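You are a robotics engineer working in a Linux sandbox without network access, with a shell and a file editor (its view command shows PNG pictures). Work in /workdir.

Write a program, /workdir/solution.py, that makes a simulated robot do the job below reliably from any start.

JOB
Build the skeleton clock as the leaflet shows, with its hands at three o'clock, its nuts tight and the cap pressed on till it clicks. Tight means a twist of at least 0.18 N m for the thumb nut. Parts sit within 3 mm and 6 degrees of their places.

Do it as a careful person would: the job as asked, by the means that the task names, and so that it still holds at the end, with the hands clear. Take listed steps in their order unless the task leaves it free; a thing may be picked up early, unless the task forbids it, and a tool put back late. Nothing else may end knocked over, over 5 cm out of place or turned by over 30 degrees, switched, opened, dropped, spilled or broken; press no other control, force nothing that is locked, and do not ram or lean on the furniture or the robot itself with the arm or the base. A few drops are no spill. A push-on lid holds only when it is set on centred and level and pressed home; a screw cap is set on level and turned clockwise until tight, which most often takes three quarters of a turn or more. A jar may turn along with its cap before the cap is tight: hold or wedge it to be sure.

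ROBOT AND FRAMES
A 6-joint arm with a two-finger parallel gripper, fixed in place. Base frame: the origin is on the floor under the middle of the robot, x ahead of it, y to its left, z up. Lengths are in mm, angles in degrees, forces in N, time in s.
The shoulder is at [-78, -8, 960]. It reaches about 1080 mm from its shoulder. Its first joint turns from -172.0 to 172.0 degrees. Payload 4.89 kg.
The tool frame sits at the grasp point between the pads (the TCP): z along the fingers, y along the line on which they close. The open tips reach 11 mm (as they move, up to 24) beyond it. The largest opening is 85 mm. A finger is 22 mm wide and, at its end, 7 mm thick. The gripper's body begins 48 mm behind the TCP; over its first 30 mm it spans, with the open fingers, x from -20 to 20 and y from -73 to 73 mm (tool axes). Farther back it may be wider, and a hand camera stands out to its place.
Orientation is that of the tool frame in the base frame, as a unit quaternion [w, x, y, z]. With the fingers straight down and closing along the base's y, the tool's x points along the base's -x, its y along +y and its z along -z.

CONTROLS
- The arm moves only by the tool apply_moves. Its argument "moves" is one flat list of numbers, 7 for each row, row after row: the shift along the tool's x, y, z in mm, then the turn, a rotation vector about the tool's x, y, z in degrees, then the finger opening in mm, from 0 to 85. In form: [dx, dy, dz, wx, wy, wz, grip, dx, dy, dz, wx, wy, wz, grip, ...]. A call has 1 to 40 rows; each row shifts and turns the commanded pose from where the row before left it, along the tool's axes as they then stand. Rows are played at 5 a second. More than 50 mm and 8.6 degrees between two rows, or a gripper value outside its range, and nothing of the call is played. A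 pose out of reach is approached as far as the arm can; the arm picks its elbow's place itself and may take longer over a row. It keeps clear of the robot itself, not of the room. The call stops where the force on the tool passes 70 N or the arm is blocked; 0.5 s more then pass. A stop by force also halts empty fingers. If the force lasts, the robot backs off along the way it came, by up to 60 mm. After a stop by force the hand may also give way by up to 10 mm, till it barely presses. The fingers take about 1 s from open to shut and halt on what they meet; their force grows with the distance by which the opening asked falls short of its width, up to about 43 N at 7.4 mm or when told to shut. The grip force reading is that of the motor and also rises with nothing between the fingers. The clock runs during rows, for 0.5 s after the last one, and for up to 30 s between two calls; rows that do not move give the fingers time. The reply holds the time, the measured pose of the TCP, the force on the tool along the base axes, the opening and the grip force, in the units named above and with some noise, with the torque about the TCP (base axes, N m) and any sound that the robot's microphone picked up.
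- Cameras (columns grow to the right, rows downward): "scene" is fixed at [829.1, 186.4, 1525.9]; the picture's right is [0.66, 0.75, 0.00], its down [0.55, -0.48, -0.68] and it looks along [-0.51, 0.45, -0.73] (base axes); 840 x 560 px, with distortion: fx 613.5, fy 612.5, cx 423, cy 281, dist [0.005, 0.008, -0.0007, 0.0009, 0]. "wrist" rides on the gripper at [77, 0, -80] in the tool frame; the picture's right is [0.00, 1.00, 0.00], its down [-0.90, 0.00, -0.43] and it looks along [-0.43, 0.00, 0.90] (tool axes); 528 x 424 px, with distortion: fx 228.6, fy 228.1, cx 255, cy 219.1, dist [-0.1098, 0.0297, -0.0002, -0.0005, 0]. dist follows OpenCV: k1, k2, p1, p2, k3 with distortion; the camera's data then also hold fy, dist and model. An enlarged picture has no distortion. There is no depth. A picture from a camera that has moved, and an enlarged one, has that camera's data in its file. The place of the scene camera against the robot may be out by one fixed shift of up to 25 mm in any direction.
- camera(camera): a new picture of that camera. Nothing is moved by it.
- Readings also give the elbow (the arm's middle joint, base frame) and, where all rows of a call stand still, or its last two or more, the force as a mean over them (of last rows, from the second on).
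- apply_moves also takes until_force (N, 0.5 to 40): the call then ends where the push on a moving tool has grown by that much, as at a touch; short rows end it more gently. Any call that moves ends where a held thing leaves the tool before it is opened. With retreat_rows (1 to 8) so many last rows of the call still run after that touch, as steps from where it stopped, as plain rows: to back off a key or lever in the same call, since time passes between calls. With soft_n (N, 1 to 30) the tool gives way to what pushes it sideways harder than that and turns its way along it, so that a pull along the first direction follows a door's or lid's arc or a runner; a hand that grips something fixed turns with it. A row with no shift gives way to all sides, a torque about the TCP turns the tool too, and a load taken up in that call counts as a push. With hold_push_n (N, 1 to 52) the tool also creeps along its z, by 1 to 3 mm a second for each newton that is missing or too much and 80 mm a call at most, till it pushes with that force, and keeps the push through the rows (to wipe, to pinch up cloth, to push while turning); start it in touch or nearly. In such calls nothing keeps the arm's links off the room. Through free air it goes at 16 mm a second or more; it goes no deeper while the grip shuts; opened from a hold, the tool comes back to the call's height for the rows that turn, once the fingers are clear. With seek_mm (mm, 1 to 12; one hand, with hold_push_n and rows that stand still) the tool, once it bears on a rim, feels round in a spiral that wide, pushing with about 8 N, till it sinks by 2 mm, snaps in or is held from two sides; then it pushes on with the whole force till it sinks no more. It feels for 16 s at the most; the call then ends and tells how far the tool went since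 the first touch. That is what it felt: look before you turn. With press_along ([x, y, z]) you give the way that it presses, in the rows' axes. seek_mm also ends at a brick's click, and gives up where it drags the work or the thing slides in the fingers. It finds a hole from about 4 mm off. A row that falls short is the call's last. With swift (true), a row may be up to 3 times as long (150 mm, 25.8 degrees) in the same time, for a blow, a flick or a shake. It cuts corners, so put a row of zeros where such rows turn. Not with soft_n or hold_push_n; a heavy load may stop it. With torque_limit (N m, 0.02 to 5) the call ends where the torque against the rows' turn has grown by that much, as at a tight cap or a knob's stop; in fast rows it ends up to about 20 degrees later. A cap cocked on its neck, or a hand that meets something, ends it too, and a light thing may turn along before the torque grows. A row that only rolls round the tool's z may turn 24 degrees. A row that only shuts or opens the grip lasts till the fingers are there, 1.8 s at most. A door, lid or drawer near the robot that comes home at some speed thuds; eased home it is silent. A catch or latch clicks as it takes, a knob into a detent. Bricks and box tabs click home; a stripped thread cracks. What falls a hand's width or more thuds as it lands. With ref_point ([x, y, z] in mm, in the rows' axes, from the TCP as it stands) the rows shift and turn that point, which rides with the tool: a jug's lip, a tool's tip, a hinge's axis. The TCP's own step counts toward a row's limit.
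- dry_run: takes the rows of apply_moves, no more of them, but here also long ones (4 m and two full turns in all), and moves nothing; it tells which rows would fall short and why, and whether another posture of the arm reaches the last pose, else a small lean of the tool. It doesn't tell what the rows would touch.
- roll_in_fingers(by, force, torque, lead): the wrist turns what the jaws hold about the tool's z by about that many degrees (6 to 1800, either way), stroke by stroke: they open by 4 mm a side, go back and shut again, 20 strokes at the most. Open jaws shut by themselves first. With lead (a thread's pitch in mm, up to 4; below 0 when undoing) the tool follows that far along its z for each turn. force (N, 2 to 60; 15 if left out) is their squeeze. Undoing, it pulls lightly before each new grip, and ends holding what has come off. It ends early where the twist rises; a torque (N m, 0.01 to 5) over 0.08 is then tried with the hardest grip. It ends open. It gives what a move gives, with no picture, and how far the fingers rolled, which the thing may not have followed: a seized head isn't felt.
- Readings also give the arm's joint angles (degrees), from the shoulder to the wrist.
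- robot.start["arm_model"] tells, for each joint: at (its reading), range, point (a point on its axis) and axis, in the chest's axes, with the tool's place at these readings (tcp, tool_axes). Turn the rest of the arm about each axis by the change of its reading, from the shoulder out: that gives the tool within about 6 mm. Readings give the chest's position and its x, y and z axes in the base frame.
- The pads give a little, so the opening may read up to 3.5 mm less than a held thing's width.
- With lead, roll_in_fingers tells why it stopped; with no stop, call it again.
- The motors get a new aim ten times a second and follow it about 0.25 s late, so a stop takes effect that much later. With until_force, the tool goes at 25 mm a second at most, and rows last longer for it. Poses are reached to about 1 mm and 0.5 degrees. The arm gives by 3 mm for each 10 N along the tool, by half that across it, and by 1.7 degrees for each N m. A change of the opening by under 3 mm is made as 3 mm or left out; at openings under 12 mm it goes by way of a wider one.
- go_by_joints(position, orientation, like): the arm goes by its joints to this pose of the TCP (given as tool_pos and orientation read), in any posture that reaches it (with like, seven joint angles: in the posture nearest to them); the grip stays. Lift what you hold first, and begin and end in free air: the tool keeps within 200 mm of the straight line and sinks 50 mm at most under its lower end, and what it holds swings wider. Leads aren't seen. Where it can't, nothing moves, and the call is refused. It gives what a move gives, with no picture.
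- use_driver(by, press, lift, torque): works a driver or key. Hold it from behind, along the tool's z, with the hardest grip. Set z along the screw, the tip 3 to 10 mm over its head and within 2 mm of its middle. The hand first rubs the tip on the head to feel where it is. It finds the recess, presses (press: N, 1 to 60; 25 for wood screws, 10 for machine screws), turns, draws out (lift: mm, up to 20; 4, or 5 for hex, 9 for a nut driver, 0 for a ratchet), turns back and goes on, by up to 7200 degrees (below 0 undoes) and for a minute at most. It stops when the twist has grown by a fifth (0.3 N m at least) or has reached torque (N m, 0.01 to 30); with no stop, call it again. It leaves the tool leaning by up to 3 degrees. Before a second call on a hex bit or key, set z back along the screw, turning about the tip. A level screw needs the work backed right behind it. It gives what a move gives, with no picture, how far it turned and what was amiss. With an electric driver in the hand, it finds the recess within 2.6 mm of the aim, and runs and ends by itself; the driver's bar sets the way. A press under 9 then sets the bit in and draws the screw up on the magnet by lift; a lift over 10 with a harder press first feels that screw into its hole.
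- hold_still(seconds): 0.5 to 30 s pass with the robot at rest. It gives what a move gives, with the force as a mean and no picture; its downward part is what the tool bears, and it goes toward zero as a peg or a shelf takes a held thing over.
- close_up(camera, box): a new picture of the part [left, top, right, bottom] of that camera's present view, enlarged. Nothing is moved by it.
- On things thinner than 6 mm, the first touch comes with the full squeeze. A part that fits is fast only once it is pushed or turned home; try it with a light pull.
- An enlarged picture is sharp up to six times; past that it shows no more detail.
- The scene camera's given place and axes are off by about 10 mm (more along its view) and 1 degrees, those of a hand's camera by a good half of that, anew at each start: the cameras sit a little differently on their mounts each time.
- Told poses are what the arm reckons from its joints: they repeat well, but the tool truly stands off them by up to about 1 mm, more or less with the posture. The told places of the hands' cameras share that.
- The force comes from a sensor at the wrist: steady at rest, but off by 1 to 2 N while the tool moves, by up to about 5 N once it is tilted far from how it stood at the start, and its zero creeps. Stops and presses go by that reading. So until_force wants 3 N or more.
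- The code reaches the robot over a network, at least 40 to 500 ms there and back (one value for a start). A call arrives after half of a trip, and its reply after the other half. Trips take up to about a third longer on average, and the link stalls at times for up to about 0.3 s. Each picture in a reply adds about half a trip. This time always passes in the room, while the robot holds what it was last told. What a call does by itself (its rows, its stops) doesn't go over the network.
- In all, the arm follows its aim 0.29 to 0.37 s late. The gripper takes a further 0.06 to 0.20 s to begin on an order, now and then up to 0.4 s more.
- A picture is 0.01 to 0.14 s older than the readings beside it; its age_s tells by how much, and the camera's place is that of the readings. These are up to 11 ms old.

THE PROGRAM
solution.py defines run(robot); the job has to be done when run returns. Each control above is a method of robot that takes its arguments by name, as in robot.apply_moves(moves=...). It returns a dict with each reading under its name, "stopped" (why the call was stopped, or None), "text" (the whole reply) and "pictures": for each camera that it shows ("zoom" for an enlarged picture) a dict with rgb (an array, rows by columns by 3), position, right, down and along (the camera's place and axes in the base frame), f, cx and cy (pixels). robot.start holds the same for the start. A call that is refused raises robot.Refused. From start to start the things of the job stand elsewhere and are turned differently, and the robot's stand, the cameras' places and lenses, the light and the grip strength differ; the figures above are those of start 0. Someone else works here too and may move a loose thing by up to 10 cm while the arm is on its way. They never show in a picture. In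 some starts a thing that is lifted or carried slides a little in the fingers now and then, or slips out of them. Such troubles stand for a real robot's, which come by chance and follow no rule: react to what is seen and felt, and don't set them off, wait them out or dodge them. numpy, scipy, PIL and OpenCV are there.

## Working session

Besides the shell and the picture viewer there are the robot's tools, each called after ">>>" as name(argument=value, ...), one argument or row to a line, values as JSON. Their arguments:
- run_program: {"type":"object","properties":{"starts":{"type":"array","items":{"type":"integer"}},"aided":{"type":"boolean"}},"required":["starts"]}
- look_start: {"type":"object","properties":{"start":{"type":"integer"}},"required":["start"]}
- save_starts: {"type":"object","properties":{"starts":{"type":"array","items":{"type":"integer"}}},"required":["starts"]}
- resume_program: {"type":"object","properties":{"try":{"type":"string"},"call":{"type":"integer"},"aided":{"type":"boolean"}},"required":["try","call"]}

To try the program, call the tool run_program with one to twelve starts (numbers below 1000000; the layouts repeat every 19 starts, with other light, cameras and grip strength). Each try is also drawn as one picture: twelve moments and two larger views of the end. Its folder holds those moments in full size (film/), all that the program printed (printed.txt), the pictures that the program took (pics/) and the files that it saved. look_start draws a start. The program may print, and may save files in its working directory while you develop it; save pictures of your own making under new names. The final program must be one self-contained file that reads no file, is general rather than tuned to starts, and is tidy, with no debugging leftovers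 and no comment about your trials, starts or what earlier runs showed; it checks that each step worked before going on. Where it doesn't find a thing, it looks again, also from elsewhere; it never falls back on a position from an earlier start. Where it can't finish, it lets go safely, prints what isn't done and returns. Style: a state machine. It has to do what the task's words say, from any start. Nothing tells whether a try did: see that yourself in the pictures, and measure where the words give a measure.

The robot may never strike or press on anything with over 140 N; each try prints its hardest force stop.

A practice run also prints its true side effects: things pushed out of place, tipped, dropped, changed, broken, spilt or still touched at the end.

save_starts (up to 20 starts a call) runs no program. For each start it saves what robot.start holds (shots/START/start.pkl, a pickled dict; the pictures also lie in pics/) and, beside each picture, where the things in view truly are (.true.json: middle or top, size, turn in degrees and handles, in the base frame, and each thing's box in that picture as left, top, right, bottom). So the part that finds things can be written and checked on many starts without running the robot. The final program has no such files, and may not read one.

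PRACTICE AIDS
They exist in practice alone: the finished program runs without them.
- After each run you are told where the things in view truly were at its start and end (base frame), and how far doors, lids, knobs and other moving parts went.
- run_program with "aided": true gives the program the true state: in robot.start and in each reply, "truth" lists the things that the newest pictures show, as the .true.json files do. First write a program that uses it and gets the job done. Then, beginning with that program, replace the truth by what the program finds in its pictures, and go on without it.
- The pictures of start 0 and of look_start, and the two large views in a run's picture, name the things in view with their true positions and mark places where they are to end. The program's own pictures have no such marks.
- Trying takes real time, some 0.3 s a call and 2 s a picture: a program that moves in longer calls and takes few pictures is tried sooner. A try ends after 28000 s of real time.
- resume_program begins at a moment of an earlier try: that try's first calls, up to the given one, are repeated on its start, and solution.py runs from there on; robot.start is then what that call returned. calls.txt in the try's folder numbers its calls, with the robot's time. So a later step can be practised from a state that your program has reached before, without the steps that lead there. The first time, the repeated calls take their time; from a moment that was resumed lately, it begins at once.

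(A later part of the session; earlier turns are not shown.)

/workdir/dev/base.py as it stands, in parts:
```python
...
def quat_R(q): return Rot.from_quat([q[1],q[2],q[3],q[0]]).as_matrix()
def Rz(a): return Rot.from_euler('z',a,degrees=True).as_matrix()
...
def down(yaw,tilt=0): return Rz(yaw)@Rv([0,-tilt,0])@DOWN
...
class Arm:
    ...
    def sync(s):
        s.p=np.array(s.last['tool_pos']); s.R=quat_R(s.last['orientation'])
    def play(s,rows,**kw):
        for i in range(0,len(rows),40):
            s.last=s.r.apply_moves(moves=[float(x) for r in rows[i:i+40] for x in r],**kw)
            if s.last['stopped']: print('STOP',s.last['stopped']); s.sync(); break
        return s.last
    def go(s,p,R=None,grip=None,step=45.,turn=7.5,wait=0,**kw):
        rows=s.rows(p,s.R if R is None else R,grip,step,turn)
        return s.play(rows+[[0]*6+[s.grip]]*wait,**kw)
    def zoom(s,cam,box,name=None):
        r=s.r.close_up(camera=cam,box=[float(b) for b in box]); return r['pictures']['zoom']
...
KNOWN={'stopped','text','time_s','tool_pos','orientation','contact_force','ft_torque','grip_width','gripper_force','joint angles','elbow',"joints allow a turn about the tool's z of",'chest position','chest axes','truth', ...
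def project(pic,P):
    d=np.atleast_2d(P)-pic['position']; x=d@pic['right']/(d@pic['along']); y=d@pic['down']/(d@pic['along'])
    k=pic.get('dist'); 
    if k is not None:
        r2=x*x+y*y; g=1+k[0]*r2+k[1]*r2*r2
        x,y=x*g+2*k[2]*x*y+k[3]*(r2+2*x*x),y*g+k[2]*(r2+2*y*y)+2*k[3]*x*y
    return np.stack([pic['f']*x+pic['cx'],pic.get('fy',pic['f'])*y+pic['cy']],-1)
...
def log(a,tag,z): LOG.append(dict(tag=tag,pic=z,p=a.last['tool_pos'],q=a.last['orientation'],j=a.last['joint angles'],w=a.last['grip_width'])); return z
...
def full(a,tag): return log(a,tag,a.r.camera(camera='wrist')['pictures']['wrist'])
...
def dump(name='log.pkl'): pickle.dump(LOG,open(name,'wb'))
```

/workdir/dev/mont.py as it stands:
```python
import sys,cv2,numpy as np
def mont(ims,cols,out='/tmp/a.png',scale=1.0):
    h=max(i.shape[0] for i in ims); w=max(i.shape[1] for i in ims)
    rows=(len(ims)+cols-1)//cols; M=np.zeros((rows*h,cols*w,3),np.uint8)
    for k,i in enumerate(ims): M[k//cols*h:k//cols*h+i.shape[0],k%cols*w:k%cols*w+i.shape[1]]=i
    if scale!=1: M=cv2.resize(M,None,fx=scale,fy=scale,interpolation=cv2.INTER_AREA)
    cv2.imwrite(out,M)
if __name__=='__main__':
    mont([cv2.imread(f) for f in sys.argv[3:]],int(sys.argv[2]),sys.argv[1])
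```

>>> run_program(
  starts=[29,30,31,32,33,34,35,36,37],
  aided=true,
)

```text
start 29: the program ran to its end; ended at 23 s after 28 calls; force stops 0; side effects: none; picture: runs/010_start29/film.png
truly, at the start (base frame, mm): clock backboard middle [819.0, 449.0, 790.0], turned -38.0 degrees; copper gear middle [385.0, 636.0, 748.0], turned 123.0 degrees; steel gear middle [746.0, 631.0, 753.0], turned 116.0 degrees; brass gear middle [586.0, 400.0, 756.0], turned -43.0 degrees; steel bridge middle [950.0, 205.0, 755.0], turned -24.0 degrees; clock dial middle [1039.0, 328.0, 759.0], turned -168.0 degrees; hour hand middle [617.0, 395.0, 745.0], turned 47.0 degrees; minute hand middle [576.0, 603.0, 745.0], turned 106.0 degrees; clock bell middle [472.0, 586.0, 750.0], turned -28.0 degrees; thumb nut middle [769.0, 206.0, 747.0], turned -125.0 degrees; thumb nut middle [880.0, 154.0, 747.0], turned 13.0 degrees; thumb nut middle [809.0, 157.0, 747.0], turned 167.0 degrees; brass cap middle [553.0, 672.0, 747.0], turned -142.0 degrees
truly, at the end (base frame, mm): clock backboard middle [819.0, 449.0, 790.0], turned -38.0 degrees; copper gear middle [385.0, 636.0, 748.0], turned 123.0 degrees; steel gear middle [746.0, 631.0, 753.0], turned 116.0 degrees; brass gear middle [586.0, 400.0, 756.0], turned -43.0 degrees; steel bridge middle [950.0, 205.0, 755.0], turned -24.0 degrees; clock dial middle [1039.0, 328.0, 759.0], turned -168.0 degrees; hour hand middle [617.0, 395.0, 745.0], turned 47.0 degrees; minute hand middle [576.0, 603.0, 745.0], turned 106.0 degrees; clock bell middle [472.0, 586.0, 750.0], turned -28.0 degrees; thumb nut middle [769.0, 206.0, 747.0], turned -125.0 degrees; thumb nut middle [880.0, 154.0, 747.0],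 turned 13.0 degrees; thumb nut middle [809.0, 157.0, 747.0], turned 167.0 degrees; brass cap middle [553.0, 672.0, 747.0], turned -142.0 degrees; dial rest middle [983.0, 278.0, 746.0], turned -24.0 degrees

start 30: the program ran to its end; ended at 29 s after 28 calls; force stops 0; side effects: none; picture: runs/010_start30/film.png
truly, at the start (base frame, mm): clock backboard middle [779.0, 385.0, 790.0], turned -53.0 degrees; copper gear middle [503.0, 385.0, 748.0], turned 127.0 degrees; steel gear middle [617.0, 698.0, 751.0], turned -18.0 degrees; brass gear middle [372.0, 481.0, 755.0], turned 65.0 degrees; steel bridge middle [899.0, 95.0, 755.0], turned -45.0 degrees; clock dial middle [990.0, 222.0, 758.0], turned -101.0 degrees; hour hand middle [604.0, 442.0, 745.0], turned 136.0 degrees; minute hand middle [522.0, 451.0, 745.0], turned -52.0 degrees; clock bell middle [454.0, 708.0, 750.0], turned 31.0 degrees; thumb nut middle [721.0, 191.0, 747.0], turned -14.0 degrees; thumb nut middle [804.0, 44.0, 747.0], turned 97.0 degrees; thumb nut middle [923.0, -67.0, 747.0], turned -67.0 degrees; brass cap middle [496.0, 486.0, 747.0], turned -77.0 degrees
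truly, at the end (base frame, mm): clock backboard middle [779.0, 385.0, 790.0], turned -53.0 degrees; copper gear middle [503.0, 385.0, 748.0], turned 127.0 degrees; steel gear middle [617.0, 698.0, 751.0], turned -18.0 degrees; brass gear middle [372.0, 481.0, 755.0], turned 65.0 degrees; steel bridge middle [899.0, 95.0, 755.0], turned -45.0 degrees; clock dial middle [990.0, 222.0, 758.0], turned -101.0 degrees; hour hand middle [604.0, 442.0, 745.0], turned 136.0 degrees; minute hand middle [522.0, 451.0, 745.0], turned -52.0 degrees; clock bell middle [454.0, 708.0, 750.0], turned 31.0 degrees; thumb nut middle [804.0, 44.0, 747.0], turned 97.0 degrees; thumb nut middle [923.0, -67.0, 747.0], turned -67.0 degrees; brass cap middle [496.0, 486.0, 747.0], turned -77.0 degrees; dial rest middle [956.0, 152.0, 746.0], turned -45.0 degrees

start 31: the program ran to its end; ended at 27 s after 28 calls; force stops 0; side effects: none; picture: runs/010_start31/film.png
truly, at the start (base frame, mm): clock backboard middle [789.0, 418.0, 790.0], turned -44.0 degrees; copper gear middle [541.0, 359.0, 748.0], turned -104.0 degrees; steel gear middle [509.0, 451.0, 751.0], turned 134.0 degrees; brass gear middle [557.0, 626.0, 755.0], turned 176.0 degrees; steel bridge middle [904.0, 183.0, 755.0], turned -33.0 degrees; clock dial middle [1007.0, 334.0, 759.0], turned -45.0 degrees; hour hand middle [590.0, 425.0, 745.0], turned -67.0 degrees; minute hand middle [603.0, 535.0, 745.0], turned -113.0 degrees; clock bell middle [371.0, 551.0, 750.0], turned -31.0 degrees; thumb nut middle [787.0, 140.0, 747.0], turned 24.0 degrees; thumb nut middle [855.0, 28.0, 747.0], turned -156.0 degrees; thumb nut middle [837.0, 91.0, 747.0], turned -107.0 degrees; brass cap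 middle [498.0, 596.0, 747.0], turned -32.0 degrees
truly, at the end (base frame, mm): clock backboard middle [789.0, 418.0, 790.0], turned -44.0 degrees; copper gear middle [541.0, 359.0, 748.0], turned -104.0 degrees; steel gear middle [509.0, 451.0, 751.0], turned 134.0 degrees; brass gear middle [557.0, 626.0, 755.0], turned 176.0 degrees; steel bridge middle [904.0, 183.0, 755.0], turned -33.0 degrees; clock dial middle [1007.0, 334.0, 759.0], turned -45.0 degrees; hour hand middle [590.0, 425.0, 745.0], turned -67.0 degrees; minute hand middle [603.0, 535.0, 745.0], turned -113.0 degrees; clock bell middle [371.0, 551.0, 750.0], turned -31.0 degrees; thumb nut middle [787.0, 140.0, 747.0], turned 24.0 degrees; thumb nut middle [855.0, 28.0, 747.0], turned -156.0 degrees; thumb nut middle [837.0, 91.0, 747.0], turned -107.0 degrees; brass cap middle [498.0, 596.0, 747.0], turned -32.0 degrees; dial rest middle [948.0, 250.0, 746.0], turned -33.0 degrees

start 32: the program ran to its end; ended at 27 s after 28 calls; force stops 0; side effects: none; picture: runs/010_start32/film.png
truly, at the start (base frame, mm): clock backboard middle [453.0, 727.0, 790.0], turned 2.0 degrees; copper gear middle [105.0, 800.0, 762.0], turned -143.0 degrees; steel gear middle [54.0, 915.0, 751.0], turned 48.0 degrees; brass gear middle [236.0, 898.0, 755.0], turned 46.0 degrees; steel bridge middle [742.0, 697.0, 755.0], turned 3.0 degrees; clock dial middle [685.0, 582.0, 747.0], turned -3.0 degrees; hour hand middle [271.0, 671.0, 745.0], turned -65.0 degrees; minute hand middle [182.0, 688.0, 745.0], turned -120.0 degrees; clock bell middle [167.0, 608.0, 750.0], turned -93.0 degrees; thumb nut middle [593.0, 625.0, 747.0], turned -123.0 degrees; thumb nut middle [695.0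, 605.0, 747.0], turned -5.0 degrees; thumb nut middle [842.0, 607.0, 747.0], turned 131.0 degrees; brass cap middle [239.0, 625.0, 747.0], turned 142.0 degrees
truly, at the end (base frame, mm): clock backboard middle [453.0, 727.0, 790.0], turned 2.0 degrees; copper gear middle [105.0, 800.0, 762.0], turned -143.0 degrees; steel gear middle [54.0, 915.0, 751.0], turned 48.0 degrees; brass gear middle [236.0, 898.0, 755.0], turned 46.0 degrees; steel bridge middle [742.0, 697.0, 755.0], turned 3.0 degrees; clock dial middle [685.0, 582.0, 747.0], turned -3.0 degrees; hour hand middle [271.0, 671.0, 745.0], turned -65.0 degrees; minute hand middle [182.0, 688.0, 745.0], turned -120.0 degrees; clock bell middle [167.0, 608.0, 750.0], turned -93.0 degrees; thumb nut middle [593.0, 625.0, 747.0], turned -123.0 degrees; thumb nut middle [695.0, 605.0, 747.0], turned -5.0 degrees; thumb nut middle [842.0, 607.0, 747.0], turned 131.0 degrees; brass cap middle [239.0, 625.0, 747.0], turned 142.0 degrees

start 33: the program ran to its end; ended at 24 s after 28 calls; force stops 0; side effects: none; picture: runs/010_start33/film.png
truly, at the start (base frame, mm): clock backboard middle [795.0, 233.0, 790.0], turned 129.0 degrees; copper gear middle [533.0, 269.0, 748.0], turned 131.0 degrees; steel gear middle [585.0, 339.0, 751.0], turned -47.0 degrees; brass gear middle [617.0, 600.0, 769.0], turned 52.0 degrees; steel bridge middle [947.0, -24.0, 755.0], turned -27.0 degrees; clock dial middle [1064.0, 108.0, 759.0], turned -111.0 degrees; hour hand middle [594.0, 193.0, 745.0], turned -43.0 degrees; minute hand middle [554.0, 384.0, 745.0], turned 132.0 degrees; clock bell middle [496.0, 465.0, 750.0], turned 28.0 degrees; thumb nut middle [695.0, 51.0, 747.0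], turned -152.0 degrees; thumb nut middle [755.0, 4.0, 747.0], turned -76.0 degrees; thumb nut middle [829.0, -12.0, 747.0], turned 138.0 degrees; brass cap middle [446.0, 512.0, 747.0], turned -96.0 degrees; peg board middle [684.0, 512.0, 752.0], turned -37.0 degrees
truly, at the end (base frame, mm): clock backboard middle [795.0, 233.0, 790.0], turned 129.0 degrees; copper gear middle [533.0, 269.0, 748.0], turned 131.0 degrees; steel gear middle [585.0, 339.0, 751.0], turned -47.0 degrees; steel bridge middle [947.0, -24.0, 755.0], turned -27.0 degrees; clock dial middle [1064.0, 108.0, 759.0], turned -111.0 degrees; hour hand middle [594.0, 193.0, 745.0], turned -43.0 degrees; minute hand middle [554.0, 384.0, 745.0], turned 132.0 degrees; clock bell middle [496.0, 465.0, 750.0], turned 28.0 degrees; thumb nut middle [695.0, 51.0, 747.0], turned -152.0 degrees; thumb nut middle [755.0, 4.0, 747.0], turned -76.0 degrees; thumb nut middle [829.0, -12.0, 747.0], turned 138.0 degrees; dial rest middle [982.0, 48.0, 746.0], turned -27.0 degrees

start 34: the program ran to its end; ended at 23 s after 28 calls; force stops 0; side effects: none; picture: runs/010_start34/film.png
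truly, at the start (base frame, mm): clock backboard middle [802.0, 324.0, 790.0], turned -51.0 degrees; copper gear middle [536.0, 253.0, 748.0], turned 123.0 degrees; steel gear middle [734.0, 500.0, 766.0], turned 165.0 degrees; brass gear middle [644.0, 466.0, 755.0], turned 52.0 degrees; steel bridge middle [936.0, 93.0, 755.0], turned -24.0 degrees; clock dial middle [1009.0, 222.0, 756.0], turned -126.0 degrees; hour hand middle [625.0, 456.0, 745.0], turned -115.0 degrees; minute hand middle [602.0, 358.0, 745.0], turned -112.0 degrees; clock bell middle [506.0, 473.0, 750.0], turned -39.0 degrees; thumb nut middle [796.0, 69.0, 747.0], turned 160.0 degrees; thumb nut middle [869.0, 17.0, 747.0], turned -103.0 degrees; thumb nut middle [904.0, -42.0, 747.0], turned 107.0 degrees; brass cap middle [461.0, 527.0, 747.0], turned 121.0 degrees
truly, at the end (base frame, mm): clock backboard middle [802.0, 324.0, 790.0], turned -51.0 degrees; copper gear middle [536.0, 253.0, 748.0], turned 123.0 degrees; steel gear middle [734.0, 500.0, 766.0], turned 165.0 degrees; brass gear middle [644.0, 466.0, 755.0], turned 52.0 degrees; steel bridge middle [936.0, 93.0, 755.0], turned -24.0 degrees; clock dial middle [1009.0, 222.0, 756.0], turned -126.0 degrees; hour hand middle [625.0, 456.0, 745.0], turned -115.0 degrees; minute hand middle [602.0, 358.0, 745.0], turned -112.0 degrees; clock bell middle [506.0, 473.0, 750.0], turned -39.0 degrees; thumb nut middle [796.0, 69.0, 747.0], turned 160.0 degrees; thumb nut middle [869.0, 17.0, 747.0], turned -103.0 degrees; thumb nut middle [904.0, -42.0, 747.0], turned 107.0 degrees; brass cap middle [461.0, 527.0, 747.0], turned 121.0 degrees

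start 35: the program ran to its end; ended at 26 s after 28 calls; force stops 0; side effects: none; picture: runs/010_start35/film.png
truly, at the start (base frame, mm): clock backboard middle [667.0, 269.0, 790.0], turned -48.0 degrees; copper gear middle [663.0, 554.0, 748.0], turned 109.0 degrees; steel gear middle [371.0, 397.0, 751.0], turned 177.0 degrees; brass gear middle [523.0, 567.0, 769.0], turned 116.0 degrees; steel bridge middle [856.0, 124.0, 755.0], turned -71.0 degrees; clock dial middle [975.0, 208.0, 759.0], turned -131.0 degrees; hour hand middle [516.0, 382.0, 745.0], turned 33.0 degrees; minute hand middle [478.0, 324.0, 745.0], turned -124.0 degrees; clock bell middle [392.0, 540.0, 750.0], turned 45.0 degrees; thumb nut middle [740.0, 47.0, 747.0], turned -155.0 degrees; thumb nut middle [709.0, 97.0, 747.0], turned -70.0 degrees; thumb nut middle [844.0, -7.0, 747.0], turned 166.0 degrees; brass cap middle [514.0, 449.0, 747.0], turned -51.0 degrees
truly, at the end (base frame, mm): clock backboard middle [667.0, 269.0, 790.0], turned -48.0 degrees; steel gear middle [371.0, 397.0, 751.0], turned 177.0 degrees; steel bridge middle [856.0, 124.0, 755.0], turned -71.0 degrees; clock dial middle [975.0, 208.0, 759.0], turned -131.0 degrees; clock bell middle [392.0, 540.0, 750.0], turned 45.0 degrees; thumb nut middle [740.0, 47.0, 747.0], turned -155.0 degrees; thumb nut middle [709.0, 97.0, 747.0], turned -70.0 degrees; thumb nut middle [844.0, -7.0, 747.0], turned 166.0 degrees; dial rest middle [932.0, 151.0, 746.0], turned -71.0 degrees

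start 36: the program ran to its end; ended at 23 s after 28 calls; force stops 0; side effects: none; picture: runs/010_start36/film.png
truly, at the start (base frame, mm): clock backboard middle [246.0, 845.0, 790.0], turned -165.0 degrees; copper gear middle [-167.0, 909.0, 748.0], turned 32.0 degrees; steel gear middle [-25.0, 865.0, 765.0], turned -90.0 degrees; brass gear middle [77.0, 630.0, 755.0], turned 119.0 degrees; steel bridge middle [510.0, 741.0, 755.0], turned 4.0 degrees; clock dial middle [510.0, 908.0, 759.0], turned 4.0 degrees; hour hand middle [149.0, 649.0, 745.0], turned -90.0 degrees; minute hand middle [9.0, 755.0, 745.0], turned 73.0 degrees; clock bell middle [-88.0, 737.0, 750.0], turned -146.0 degrees; thumb nut middle [390.0, 598.0, 747.0], turned -175.0 degrees; thumb nut middle [466.0, 593.0, 747.0], turned -88.0 degrees; thumb nut middle [584.0, 580.0, 747.0], turned -111.0 degrees; brass cap middle [4.0, 679.0, 747.0], turned 124.0 degrees
truly, at the end (base frame, mm): clock backboard middle [246.0, 845.0, 790.0], turned -165.0 degrees; copper gear middle [-167.0, 909.0, 748.0], turned 32.0 degrees; steel gear middle [-25.0, 865.0, 765.0], turned -90.0 degrees; brass gear middle [77.0, 630.0, 755.0], turned 119.0 degrees; steel bridge middle [510.0, 741.0, 755.0], turned 4.0 degrees; clock dial middle [510.0, 908.0, 759.0], turned 4.0 degrees; hour hand middle [149.0, 649.0, 745.0], turned -90.0 degrees; minute hand middle [9.0, 755.0, 745.0], turned 73.0 degrees; clock bell middle [-88.0, 737.0, 750.0], turned -146.0 degrees; thumb nut middle [390.0, 598.0, 747.0], turned -175.0 degrees; thumb nut middle [466.0, 593.0, 747.0], turned -88.0 degrees; thumb nut middle [584.0, 580.0, 747.0], turned -111.0 degrees; brass cap middle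 [4.0, 679.0, 747.0], turned 124.0 degrees; organ pipe middle [1025.0, 770.0, 830.0], turned -15.0 degrees

start 37: the program ran to its end; ended at 24 s after 28 calls; force stops 0; side effects: none; picture: runs/010_start37/film.png
truly, at the start (base frame, mm): clock backboard middle [818.0, 242.0, 790.0], turned -39.0 degrees; copper gear middle [764.0, 416.0, 762.0], turned 104.0 degrees; steel gear middle [571.0, 429.0, 751.0], turned 177.0 degrees; brass gear middle [588.0, 664.0, 755.0], turned -171.0 degrees; steel bridge middle [972.0, 30.0, 755.0], turned -37.0 degrees; clock dial middle [1121.0, 60.0, 755.0], turned -22.0 degrees; hour hand middle [619.0, 204.0, 745.0], turned 74.0 degrees; minute hand middle [671.0, 396.0, 745.0], turned -154.0 degrees; clock bell middle [429.0, 464.0, 750.0], turned 128.0 degrees; thumb nut middle [810.0, 9.0, 747.0], turned -169.0 degrees; thumb nut middle [872.0, 36.0, 747.0], turned -18.0 degrees; thumb nut middle [939.0, -88.0, 747.0], turned 162.0 degrees; brass cap middle [508.0, 524.0, 747.0], turned 16.0 degrees
truly, at the end (base frame, mm): clock backboard middle [818.0, 242.0, 790.0], turned -39.0 degrees; copper gear middle [764.0, 416.0, 762.0], turned 104.0 degrees; steel gear middle [571.0, 429.0, 751.0], turned 177.0 degrees; brass gear middle [588.0, 664.0, 755.0], turned -171.0 degrees; steel bridge middle [972.0, 30.0, 755.0], turned -37.0 degrees; clock dial middle [1121.0, 60.0, 755.0], turned -22.0 degrees; hour hand middle [619.0, 204.0, 745.0], turned 74.0 degrees; minute hand middle [671.0, 396.0, 745.0], turned -154.0 degrees; clock bell middle [429.0, 464.0, 750.0], turned 128.0 degrees; thumb nut middle [810.0, 9.0, 747.0], turned -169.0 degrees; thumb nut middle [872.0, 36.0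, 747.0], turned -18.0 degrees; thumb nut middle [939.0, -88.0, 747.0], turned 162.0 degrees; brass cap middle [508.0, 524.0, 747.0], turned 16.0 degrees
```

```bash
cd /workdir; ls runs/008_start0 runs/009_start20; cat > dev/sv.py <<'E'
import sys,glob,json; sys.path.insert(0,'/workdir/dev')
from base import *; from mont import mont
RUNS={int(d.split('start')[1])%19:d for d in glob.glob('/workdir/runs/008_*')+glob.glob('/workdir/runs/009_*')+glob.glob('/workdir/runs/010_*')}
def load(k): return pickle.load(open(RUNS[k]+'/log.pkl','rb'))
def az0(P):
    c=P['scene']; X=c['position']+c['along']*(740-c['position'][2])/c['along'][2]; return np.degrees(np.arctan2(X[1],X[0]-60))
def mosaic(L,az,res=1.0,z=745):
    xs=np.arange(640,-640,-res); ys=np.arange(1200,330,-res); U,Vv=np.meshgrid(xs,ys)
    P=np.stack([Vv,U,0*U],-1).reshape(-1,3)@Rz(az).T+[60,0,z]
    out=np.zeros((len(ys),len(xs),3),np.uint8); best=np.full(U.shape,1e9)
    for l in L:
        p=l['pic']; uv=project(p,P).reshape(*U.shape,2).astype(np.float32); d=P-p['position']
        cost=(np.hypot(d[:,0],d[:,1])+(1000 if l['tag']=='wide' else 0)).reshape(U.shape)
        ok=(uv[...,0]>0)&(uv[...,0]<527)&(uv[...,1]>0)&(uv[...,1]<(423 if l['tag']=='tile' else 262))&((d@p['along']).reshape(U.shape)>0.55*np.linalg.norm(d,axis=1).reshape(U.shape))&(cost<best)
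        out[ok]=cv2.remap(p['rgb'],uv[...,0],uv[...,1],cv2.INTER_LINEAR)[ok]; best[ok]=cost[ok]
    return out
if __name__=='__main__':
    for k in map(int,sys.argv[1:]):
        L,S,P=load(k); cv2.imwrite(f'/tmp/m{k}.png',mosaic(L,az0(P))[:,:,::-1])
E
python dev/sv.py 0 1 2 8 10 13 18; python - <<'E'
import sys; sys.path.insert(0,'/workdir/dev')
from sv import *
L,S,P=load(10); print(S['truth'][:3]); print([k for k in S])
E
```

```text
runs/008_start0:
calls.txt
film
film.png
log.pkl
pics
printed.txt
solution.py

runs/009_start20:
calls.txt
film
film.png
log.pkl
pics
printed.txt
solution.py
[{'name': 'clock backboard', 'centre': [819.0, 449.0, 790.0], 'size': [200.0, 244.0, 99.0], 'yaw': -38.0, 'tilt': 0, 'foot_top_z': [740.0, 839.0]}, {'name': 'copper gear', 'centre': [385.0, 636.0, 748.0], 'size': [49.0, 49.0, 16.0], 'yaw': 123.0, 'tilt': 0, 'foot_top_z': [740.0, 756.0]}, {'name': 'steel gear', 'centre': [746.0, 631.0, 753.0], 'size': [51.0, 51.0, 23.0], 'yaw': 116.0, 'tilt': 21, 'foot_top_z': [730.0, 777.0]}]
['stopped', 'text', 'time_s', 'tool_pos', 'orientation', 'contact_force', 'ft_torque', 'grip_width', 'gripper_force', 'joint angles', 'elbow', 'chest position', 'chest axes', 'truth', 'arm_model']
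```

View /tmp/m10.png

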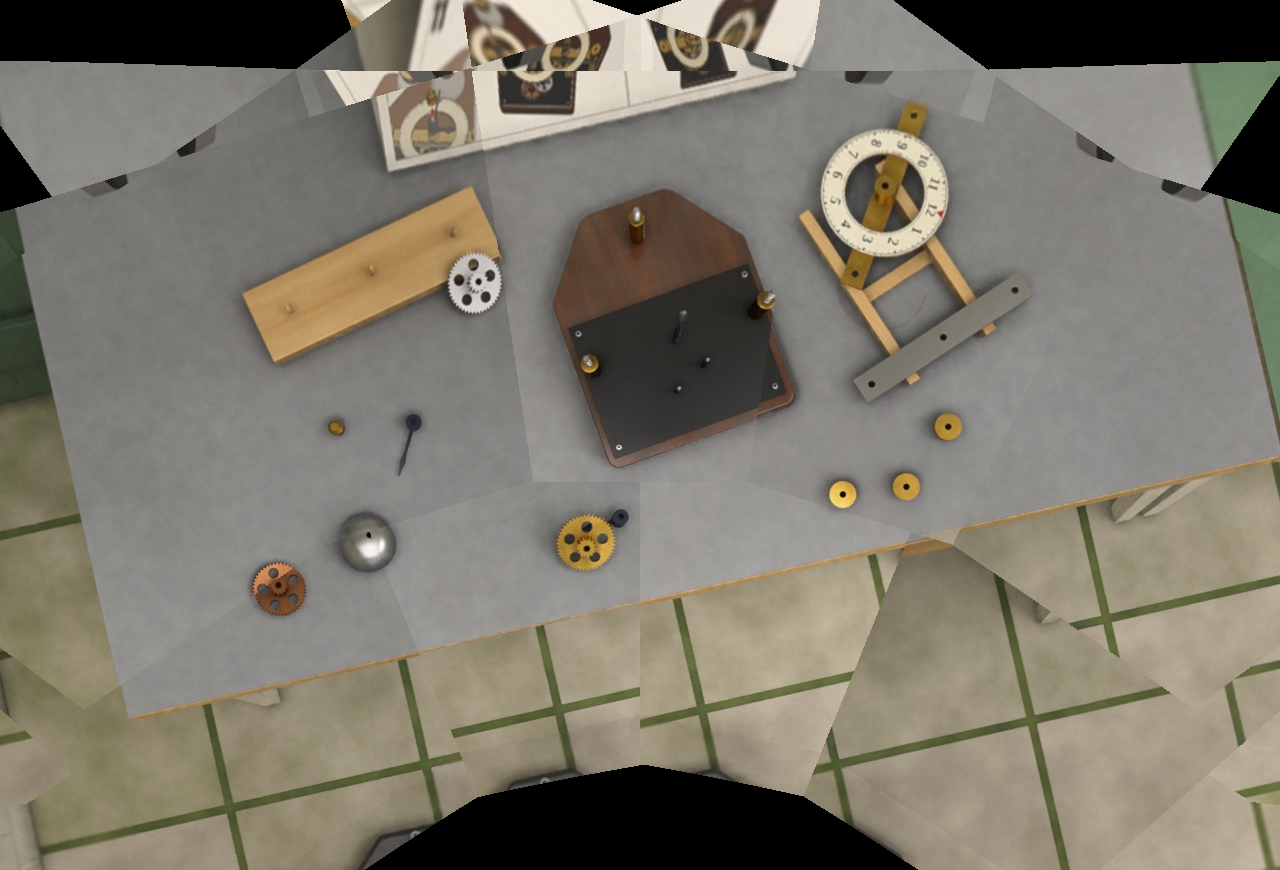

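```bash
cd /workdir; cat > dev/e5.py <<'E'
TZ=739.7
def tip(w): return 24.5-(57-math.sqrt(57**2-((w-12)/2)**2))
def near_yaw(y,ref,mod=180): return ref+(y-ref+mod/2)%mod-mod/2
def azi(p): return math.degrees(math.atan2(p[1],p[0]-60))
def brief(a,tag):
    l=a.last; print(tag,l['time_s'],'z',round(l['tool_pos'][2]-TZ,1),'dxy',np.round(np.array(l['tool_pos'])-a.p,1)[:2],'F',l['contact_force'],'Tz',l['ft_torque'][2],'w',l['grip_width'],l['gripper_force'],l['stopped'],{k:v for k,v in l.items() if k not in KNOWN and k!='mean force'})
def exact(a,p,R,grip=None):
    a.go(p,R,grip,wait=2); e=np.array(p)-a.last['tool_pos']
    a.p=np.array(a.last['tool_pos']); a.R=quat_R(a.last['orientation'])
def inhand(a,tag): log(a,tag,a.zoom('wrist',[150,200,370,377]))
def pick(a,P,yaw,w,ztip,wo):
    R=down(yaw); z=TZ+ztip+tip(w)
    a.go([a.p[0],a.p[1],TZ+170]); exact(a,[P[0],P[1],TZ+170],R,wo); exact(a,[P[0],P[1],z+25],R)
    a.go([P[0],P[1],z],R,until_force=6); brief(a,'down')
    a.play([[0]*6+[0]]); a.grip=0; brief(a,'shut')
    a.go([P[0],P[1],TZ+170],R,wait=1); inhand(a,'held')
def put(a,P,yaw,zfrom,zto,wo,**kw):
    R=down(yaw); exact(a,[P[0],P[1],TZ+170],R); exact(a,[P[0],P[1],zfrom],R); inhand(a,'hover')
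    a.go([P[0],P[1],zto-2],R,step=2,until_force=10,**kw); brief(a,'put want %.1f'%(zto-TZ)); a.sync(); inhand(a,'put')
    if wo: 
        a.grip=wo; a.play([[0]*6+[wo]]); a.go([a.p[0],a.p[1],TZ+170],wait=1); inhand(a,'after')
def run(robot):
    a=Arm(robot); T={}
    for t in robot.start['truth']: T.setdefault(t['name'],[]).append(t)
    b=T['clock backboard'][0]; Rb=Rz(b['yaw']); O=np.array(b['centre'])+Rb@[0,-23.5,0]
    B=lambda x,y:O+Rb@[x,y,0]
    for name,xy,top in (('copper gear',(-13.7,-46),37.6),('steel gear',(18,-31.2),44.7),('brass gear',(0,0),99)):
        t=T[name][0]; h=t['size'][2]; zb=t['foot_top_z'][0]-740
        pick(a,t['centre'],azi(t['centre']),16,zb+h-10,34)
        yaw=b['yaw']+(math.degrees(math.atan2(-xy[1],-xy[0])) if top<90 else 90)
        put(a,B(*xy),yaw,TZ+top+4+h-10+24.4,TZ+18+h-10+24.4,26)
    t=T['steel bridge'][0]
    pick(a,t['centre'],t['yaw'],26,11,50)
    put(a,B(0,0),b['yaw'],TZ+102+23,TZ+49+24,40)
    dump()
E
cat dev/base.py dev/e5.py > solution.py
```

```text
(no output)
```

>>> run_program(
  starts=[26],
  aided=true,
)

```text
start 26: the program ran to its end; ended at 103 s after 61 calls; force stops 0; side effects: none; picture: runs/011_start26/film.png
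truly, at the start (base frame, mm): clock backboard middle [360.0, 737.0, 790.0], turned -7.0 degrees; copper gear middle [145.0, 600.0, 748.0], turned -110.0 degrees; steel gear middle [62.0, 546.0, 751.0], turned -31.0 degrees; brass gear middle [136.0, 797.0, 769.0], turned -82.0 degrees; steel bridge middle [591.0, 608.0, 755.0], turned -17.0 degrees; clock dial middle [599.0, 744.0, 758.0], turned 71.0 degrees; hour hand middle [148.0, 679.0, 745.0], turned -25.0 degrees; minute hand middle [60.0, 681.0, 745.0], turned 162.0 degrees; clock bell middle [-139.0, 732.0, 750.0], turned 124.0 degrees; thumb nut middle [386.0, 561.0, 747.0], turned 170.0 degrees; thumb nut middle [562.0, 518.0, 747.0], turned -66.0 degrees; thumb nut middle [722.0, 627.0, 747.0], turned -176.0 degrees; brass cap middle [34.0, 565.0, 747.0], turned 154.0 degrees
truly, at the end (base frame, mm): clock backboard middle [360.0, 737.0, 790.0], turned -7.0 degrees; copper gear middle [338.0, 669.0, 767.0], turned -126.0 degrees; steel gear middle [371.0, 680.0, 770.0], turned -7.0 degrees; brass gear middle [357.0, 713.0, 774.0], turned -83.0 degrees; steel bridge middle [358.0, 713.0, 794.0], turned -7.0 degrees; clock dial middle [599.0, 744.0, 758.0], turned 71.0 degrees; hour hand middle [148.0, 679.0, 745.0], turned -25.0 degrees; minute hand middle [60.0, 681.0, 745.0], turned 162.0 degrees; clock bell middle [-139.0, 732.0, 750.0], turned 124.0 degrees; thumb nut middle [386.0, 561.0, 747.0], turned 170.0 degrees; thumb nut middle [562.0, 518.0, 747.0], turned -66.0 degrees; thumb nut middle [722.0, 627.0, 747.0], turned -176.0 degrees; brass cap middle [34.0, 565.0, 747.0], turned 154.0 degrees; dial rest middle [615.0, 684.0, 746.0], turned -17.0 degrees; peg board middle [83.0, 810.0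, 752.0], turned 10.0 degrees; leaflet middle [426.0, 1043.0, 873.0], turned 3.0 degrees
down 8.9 z 30.1 dxy [-0.1 -0.2] F [0.2, 0.6, 0.1] Tz 0.0 w 33.5 0.2 None {}
shut 10.5 z 30.4 dxy [ 0.1 -0.2] F [0.5, 0.2, 0.7] Tz 0.0 w 14.4 36.9 None {}
put want 48.4 20.1 z 49.2 dxy [-0.  -0.6] F [-0.5, -1.6, 6.8] Tz 0.03 w 14.4 36.9 None {}
down 31.2 z 37.8 dxy [-0.1 -0.4] F [0.3, 0.1, 0.5] Tz 0.01 w 34.4 0.0 None {}
shut 32.6 z 37.7 dxy [-0.2 -0.4] F [-0.1, 0.1, 0.2] Tz 0.03 w 14.4 36.6 None {}
put want 55.4 43.2 z 56.6 dxy [ 0.7 -0.7] F [1.1, -4.6, 5.7] Tz 0.01 w 14.4 36.8 None {}
down 54.3 z 58.3 dxy [ 0.2 -0.2] F [0.3, 0.3, 0.2] Tz 0.01 w 33.5 0.1 None {}
shut 55.9 z 58.5 dxy [0.4 0. ] F [0.4, -0.2, 0.6] Tz -0.01 w 14.0 37.1 None {}
put want 62.4 72.2 z 63.5 dxy [0.1 0. ] F [-1.4, -2.1, 8.2] Tz -0.02 w 14.0 37.0 None {}
down 84.7 z 35.0 dxy [-0.3  0.2] F [0.1, 0.0, -0.1] Tz -0.01 w 50.4 0.0 None {}
shut 86.7 z 34.8 dxy [-0.4  0.5] F [-0.2, 0.3, 0.0] Tz -0.04 w 26.0 36.7 None {}
put want 73.0 99.1 z 73.9 dxy [0.4 0.2] F [-0.2, -0.1, 2.9] Tz 0.01 w 26.0 37.0 None {}
```

```bash
cd /workdir; cat > dev/show.py <<'E'
import sys,pickle,cv2; sys.path.insert(0,'/workdir/dev')
from mont import mont
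L=pickle.load(open(sys.argv[1]+'/log.pkl','rb')); cols=int(sys.argv[2]); sc=float(sys.argv[3])
idx=[int(i) for i in sys.argv[4:]] or range(len(L))
ims=[]
for i in idx:
    im=L[i]['pic']['rgb'][:,:,::-1].copy(); cv2.putText(im,f"{i} {L[i]['tag']}",(5,25),0,0.8,(0,0,255),2); ims.append(im)
mont(ims,cols,'/tmp/a.png',sc)
E
python dev/show.py runs/011_start26 4 0.7
```

```text
(no output)
```

View /tmp/a.png

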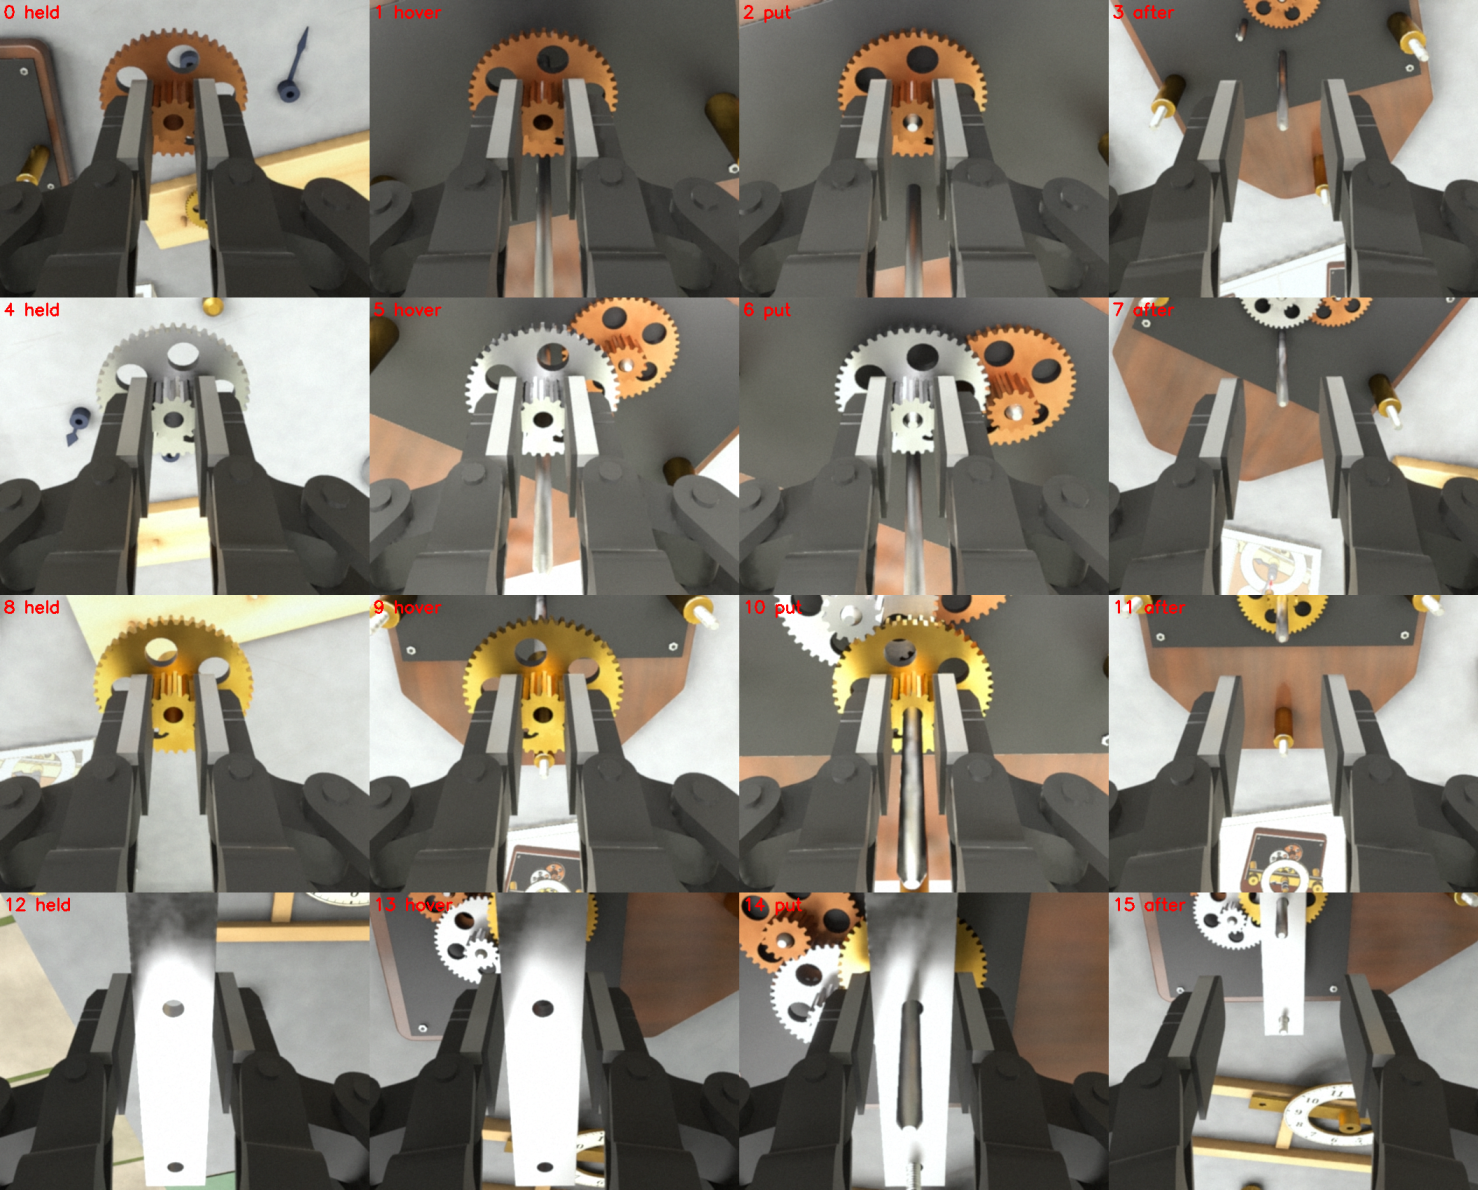

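```bash
cd /workdir; tail -5 runs/011_start26/calls.txt | cut -c1-200; python - <<'E'
import sys; sys.path.insert(0,'/workdir/dev')
from sv import *
for k in range(19):
    L,S,P=load(k); print(k,[(t['name'].split()[-2][:2]+t['name'].split()[-1][:2],t['tilt'],t['centre'][2]) for t in S['truth'] if t['tilt']>0])
L,S,P=load(7); print([t for t in S['truth'] if 'dial' in t['name']])
m=mosaic(L,az0(P)); cv2.imwrite('/tmp/a.png',m[250:650,700:1100,::-1])
E
```

```text
57 99.1 s apply_moves
58 99.3 s close_up
59 101.0 s apply_moves
60 102.6 s apply_moves
61 102.7 s close_up
0 [('cldi', 15, 752.0), ('thnu', 10, 748.0)]
1 [('brge', 36, 756.0), ('cldi', 12, 757.0)]
2 [('cldi', 1, 757.0)]
3 [('cldi', 9, 758.0)]
4 [('cldi', 9, 759.0)]
5 [('cldi', 5, 755.0)]
6 [('cldi', 6, 757.0)]
7 [('cldi', 13, 758.0)]
8 [('coge', 2, 749.0), ('stge', 14, 753.0), ('cldi', 7, 752.0)]
9 [('cldi', 11, 755.0)]
10 [('stge', 21, 753.0), ('brge', 36, 756.0)]
11 [('cldi', 6, 758.0)]
12 [('cldi', 14, 759.0)]
13 []
14 []
15 [('stge', 6, 766.0)]
16 []
17 []
18 [('cldi', 5, 755.0)]
[{'name': 'clock dial', 'centre': [599.0, 744.0, 758.0], 'size': [190.0, 124.0, 14.0], 'yaw': 71.0, 'tilt': 13, 'foot_top_z': [736.0, 779.0]}]
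```

View /tmp/a.png

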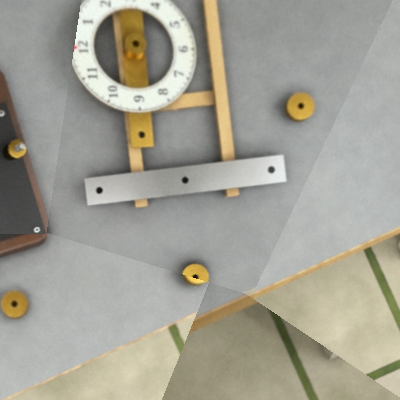

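```bash
cd /workdir; python - <<'E'
s=open('dev/e5.py').read()
head=s[:s.index('def run(robot)')]
open('dev/h5.py','w').write(head)
open('dev/e6.py','w').write(head+'''
def run(robot):
    a=Arm(robot); a.last=robot.hold_still(seconds=0.5); a.sync(); a.grip=40.
    Rb=Rz(-7); O=np.array([360,737,790.])+Rb@[0,-23.5,0]; B=lambda x,y:O+Rb@[x,y,0]
    pick(a,[598.5,744],71,20,16,36)
    put(a,B(0,0),-7,TZ+104+5+24,TZ+56+5+24,32)
    def nut(P,xy,top,seat):
        pick(a,P,azi(P),25,3,44)
        put(a,B(*xy),83,TZ+top+4+3+24,TZ+seat+3+24,0)
        for i in range(3):
            a.last=robot.roll_in_fingers(by=1500,force=15,torque=0.3,lead=1.0); brief(a,'roll'); print(a.last['text'][-400:]); a.sync(); a.grip=a.last['grip_width']; inhand(a,'rolled')
            if a.last['stopped'] or 'twist' in a.last['text']: break
        a.grip=40; a.go([a.p[0],a.p[1],TZ+170],wait=1); inhand(a,'after')
    nut([386,561],(-83,0),70,59)
    dump()
''')
E
cat dev/base.py dev/e6.py > solution.py; sed -i 's/a=Arm(robot); a.last=robot.hold_still(seconds=0.5); a.sync()/robot.start=robot.hold_still(seconds=0.5); a=Arm(robot)/' solution.py
```

```text
(no output)
```

>>> resume_program(
  try="011_start26",
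  call=60,
  aided=true,
)

```text
start 26: the program crashed; ended at 105 s after 2 calls; force stops 0; side effects: none; picture: runs/012_start26/film.png
truly, at the start (base frame, mm): clock backboard middle [360.0, 737.0, 790.0], turned -7.0 degrees; copper gear middle [145.0, 600.0, 748.0], turned -110.0 degrees; steel gear middle [62.0, 546.0, 751.0], turned -31.0 degrees; brass gear middle [136.0, 797.0, 769.0], turned -82.0 degrees; steel bridge middle [591.0, 608.0, 755.0], turned -17.0 degrees; clock dial middle [599.0, 744.0, 758.0], turned 71.0 degrees; hour hand middle [148.0, 679.0, 745.0], turned -25.0 degrees; minute hand middle [60.0, 681.0, 745.0], turned 162.0 degrees; clock bell middle [-139.0, 732.0, 750.0], turned 124.0 degrees; thumb nut middle [386.0, 561.0, 747.0], turned 170.0 degrees; thumb nut middle [562.0, 518.0, 747.0], turned -66.0 degrees; thumb nut middle [722.0, 627.0, 747.0], turned -176.0 degrees; brass cap middle [34.0, 565.0, 747.0], turned 154.0 degrees
truly, at the end (base frame, mm): clock backboard middle [360.0, 737.0, 790.0], turned -7.0 degrees; copper gear middle [338.0, 669.0, 767.0], turned -126.0 degrees; steel gear middle [371.0, 680.0, 770.0], turned -7.0 degrees; brass gear middle [357.0, 713.0, 774.0], turned -83.0 degrees; steel bridge middle [358.0, 713.0, 794.0], turned -7.0 degrees; clock dial middle [599.0, 744.0, 758.0], turned 71.0 degrees; hour hand middle [148.0, 679.0, 745.0], turned -25.0 degrees; minute hand middle [60.0, 681.0, 745.0], turned 162.0 degrees; clock bell middle [-139.0, 732.0, 750.0], turned 124.0 degrees; thumb nut middle [386.0, 561.0, 747.0], turned 170.0 degrees; thumb nut middle [562.0, 518.0, 747.0], turned -66.0 degrees; thumb nut middle [722.0, 627.0, 747.0], turned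 -176.0 degrees; brass cap middle [34.0, 565.0, 747.0], turned 154.0 degrees; dial rest middle [615.0, 684.0, 746.0], turned -17.0 degrees; peg board middle [83.0, 810.0, 752.0], turned 10.0 degrees; leaflet middle [426.0, 1043.0, 873.0], turned 3.0 degrees
Traceback (most recent call last):
  File "solution.py", line 104, in run
    pick(a,[598.5,744],71,20,16,36)
    ~~~~^^^^^^^^^^^^^^^^^^^^^^^^^^^
  File "solution.py", line 91, in pick
    a.go([a.p[0],a.p[1],TZ+170]); exact(a,[P[0],P[1],TZ+170],R,wo); exact(a,[P[0],P[1],z+25],R)
                                  ~~~~~^^^^^^^^^^^^^^^^^^^^^^^^^^^
  File "solution.py", line 86, in exact
    a.go(p,R,grip,wait=2); e=np.array(p)-a.last['tool_pos']
    ~~~~^^^^^^^^^^^^^^^^^
  File "solution.py", line 49, in go
    rows=s.rows(p,s.R if R is None else R,grip,step,turn)
  File "solution.py", line 28, in rows
    assert abs(b)<173 and ik(p,R)[0]<815,ik(p,R)
           ^^^^^^^^^^^^^^^^^^^^^^^^^^^^^
AssertionError: (831.0263042239482, -25.292405264039445)
```

```bash
cd /workdir; cat > dev/h6.py <<'E'
def pick(a,P,yaw,w,ztip,wo,tilt=0):
    R=down(yaw,tilt); G=np.array([P[0],P[1],TZ+ztip+4])-R[:,2]*(tip(w)-4); up=lambda h:np.r_[G[:2],TZ+h]
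    a.go([a.p[0],a.p[1],TZ+150]); exact(a,up(150),R,wo); exact(a,G+[0,0,25],R)
    a.go(G,R,until_force=6); brief(a,'down')
    a.play([[0]*6+[0]]); a.grip=0; brief(a,'shut')
    a.go(up(150),R,wait=1); inhand(a,'held')
def put(a,P,yaw,zfrom,zto,wo,tilt=0,force=10,**kw):
    R=down(yaw,tilt); at=lambda h:np.array([P[0],P[1],TZ+h+4])-R[:,2]*20.4
    exact(a,at(126),R); exact(a,at(zfrom),R); inhand(a,'hover')
    a.go(at(zto-2),R,step=2,until_force=force,**kw); brief(a,'put want %.1f'%(at(zto)[2]-TZ)); a.sync(); inhand(a,'put')
    if wo: 
        a.grip=wo; a.play([[0]*6+[wo]]); a.go([a.p[0],a.p[1],TZ+150],wait=1); inhand(a,'after')
Rb=Rz(-7); O=np.array([360,737,790.])+Rb@[0,-23.5,0]; B=lambda x,y:O+Rb@[x,y,0]
def nut(a,P,xy,top,seat):
    pick(a,P,azi(P),25,3,44)
    put(a,B(*xy),83,top+4+3,seat+3,0)
    for i in range(3):
        a.last=a.r.roll_in_fingers(by=1500,force=15,torque=0.3,lead=1.0); brief(a,'roll'); print(a.last['text'][-400:]); a.sync(); a.grip=a.last['grip_width']; inhand(a,'rolled')
        if a.last['stopped'] or 'twist' in a.last['text']: break
    a.grip=40; a.go([a.p[0],a.p[1],TZ+150],wait=1); inhand(a,'after')
E
cat > dev/e6.py <<'E'
def run(robot):
    robot.start=robot.hold_still(seconds=0.5); a=Arm(robot); a.grip=40.
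    pick(a,[598.5,744],71,20,17,36,10)
    put(a,B(0,0),-7,104+6,56+6,32,10)
    nut(a,[386,561],(-83,0),70,59)
    dump()
E
cat dev/base.py dev/h5.py dev/h6.py dev/e6.py > solution.py
```

```text
(no output)
```

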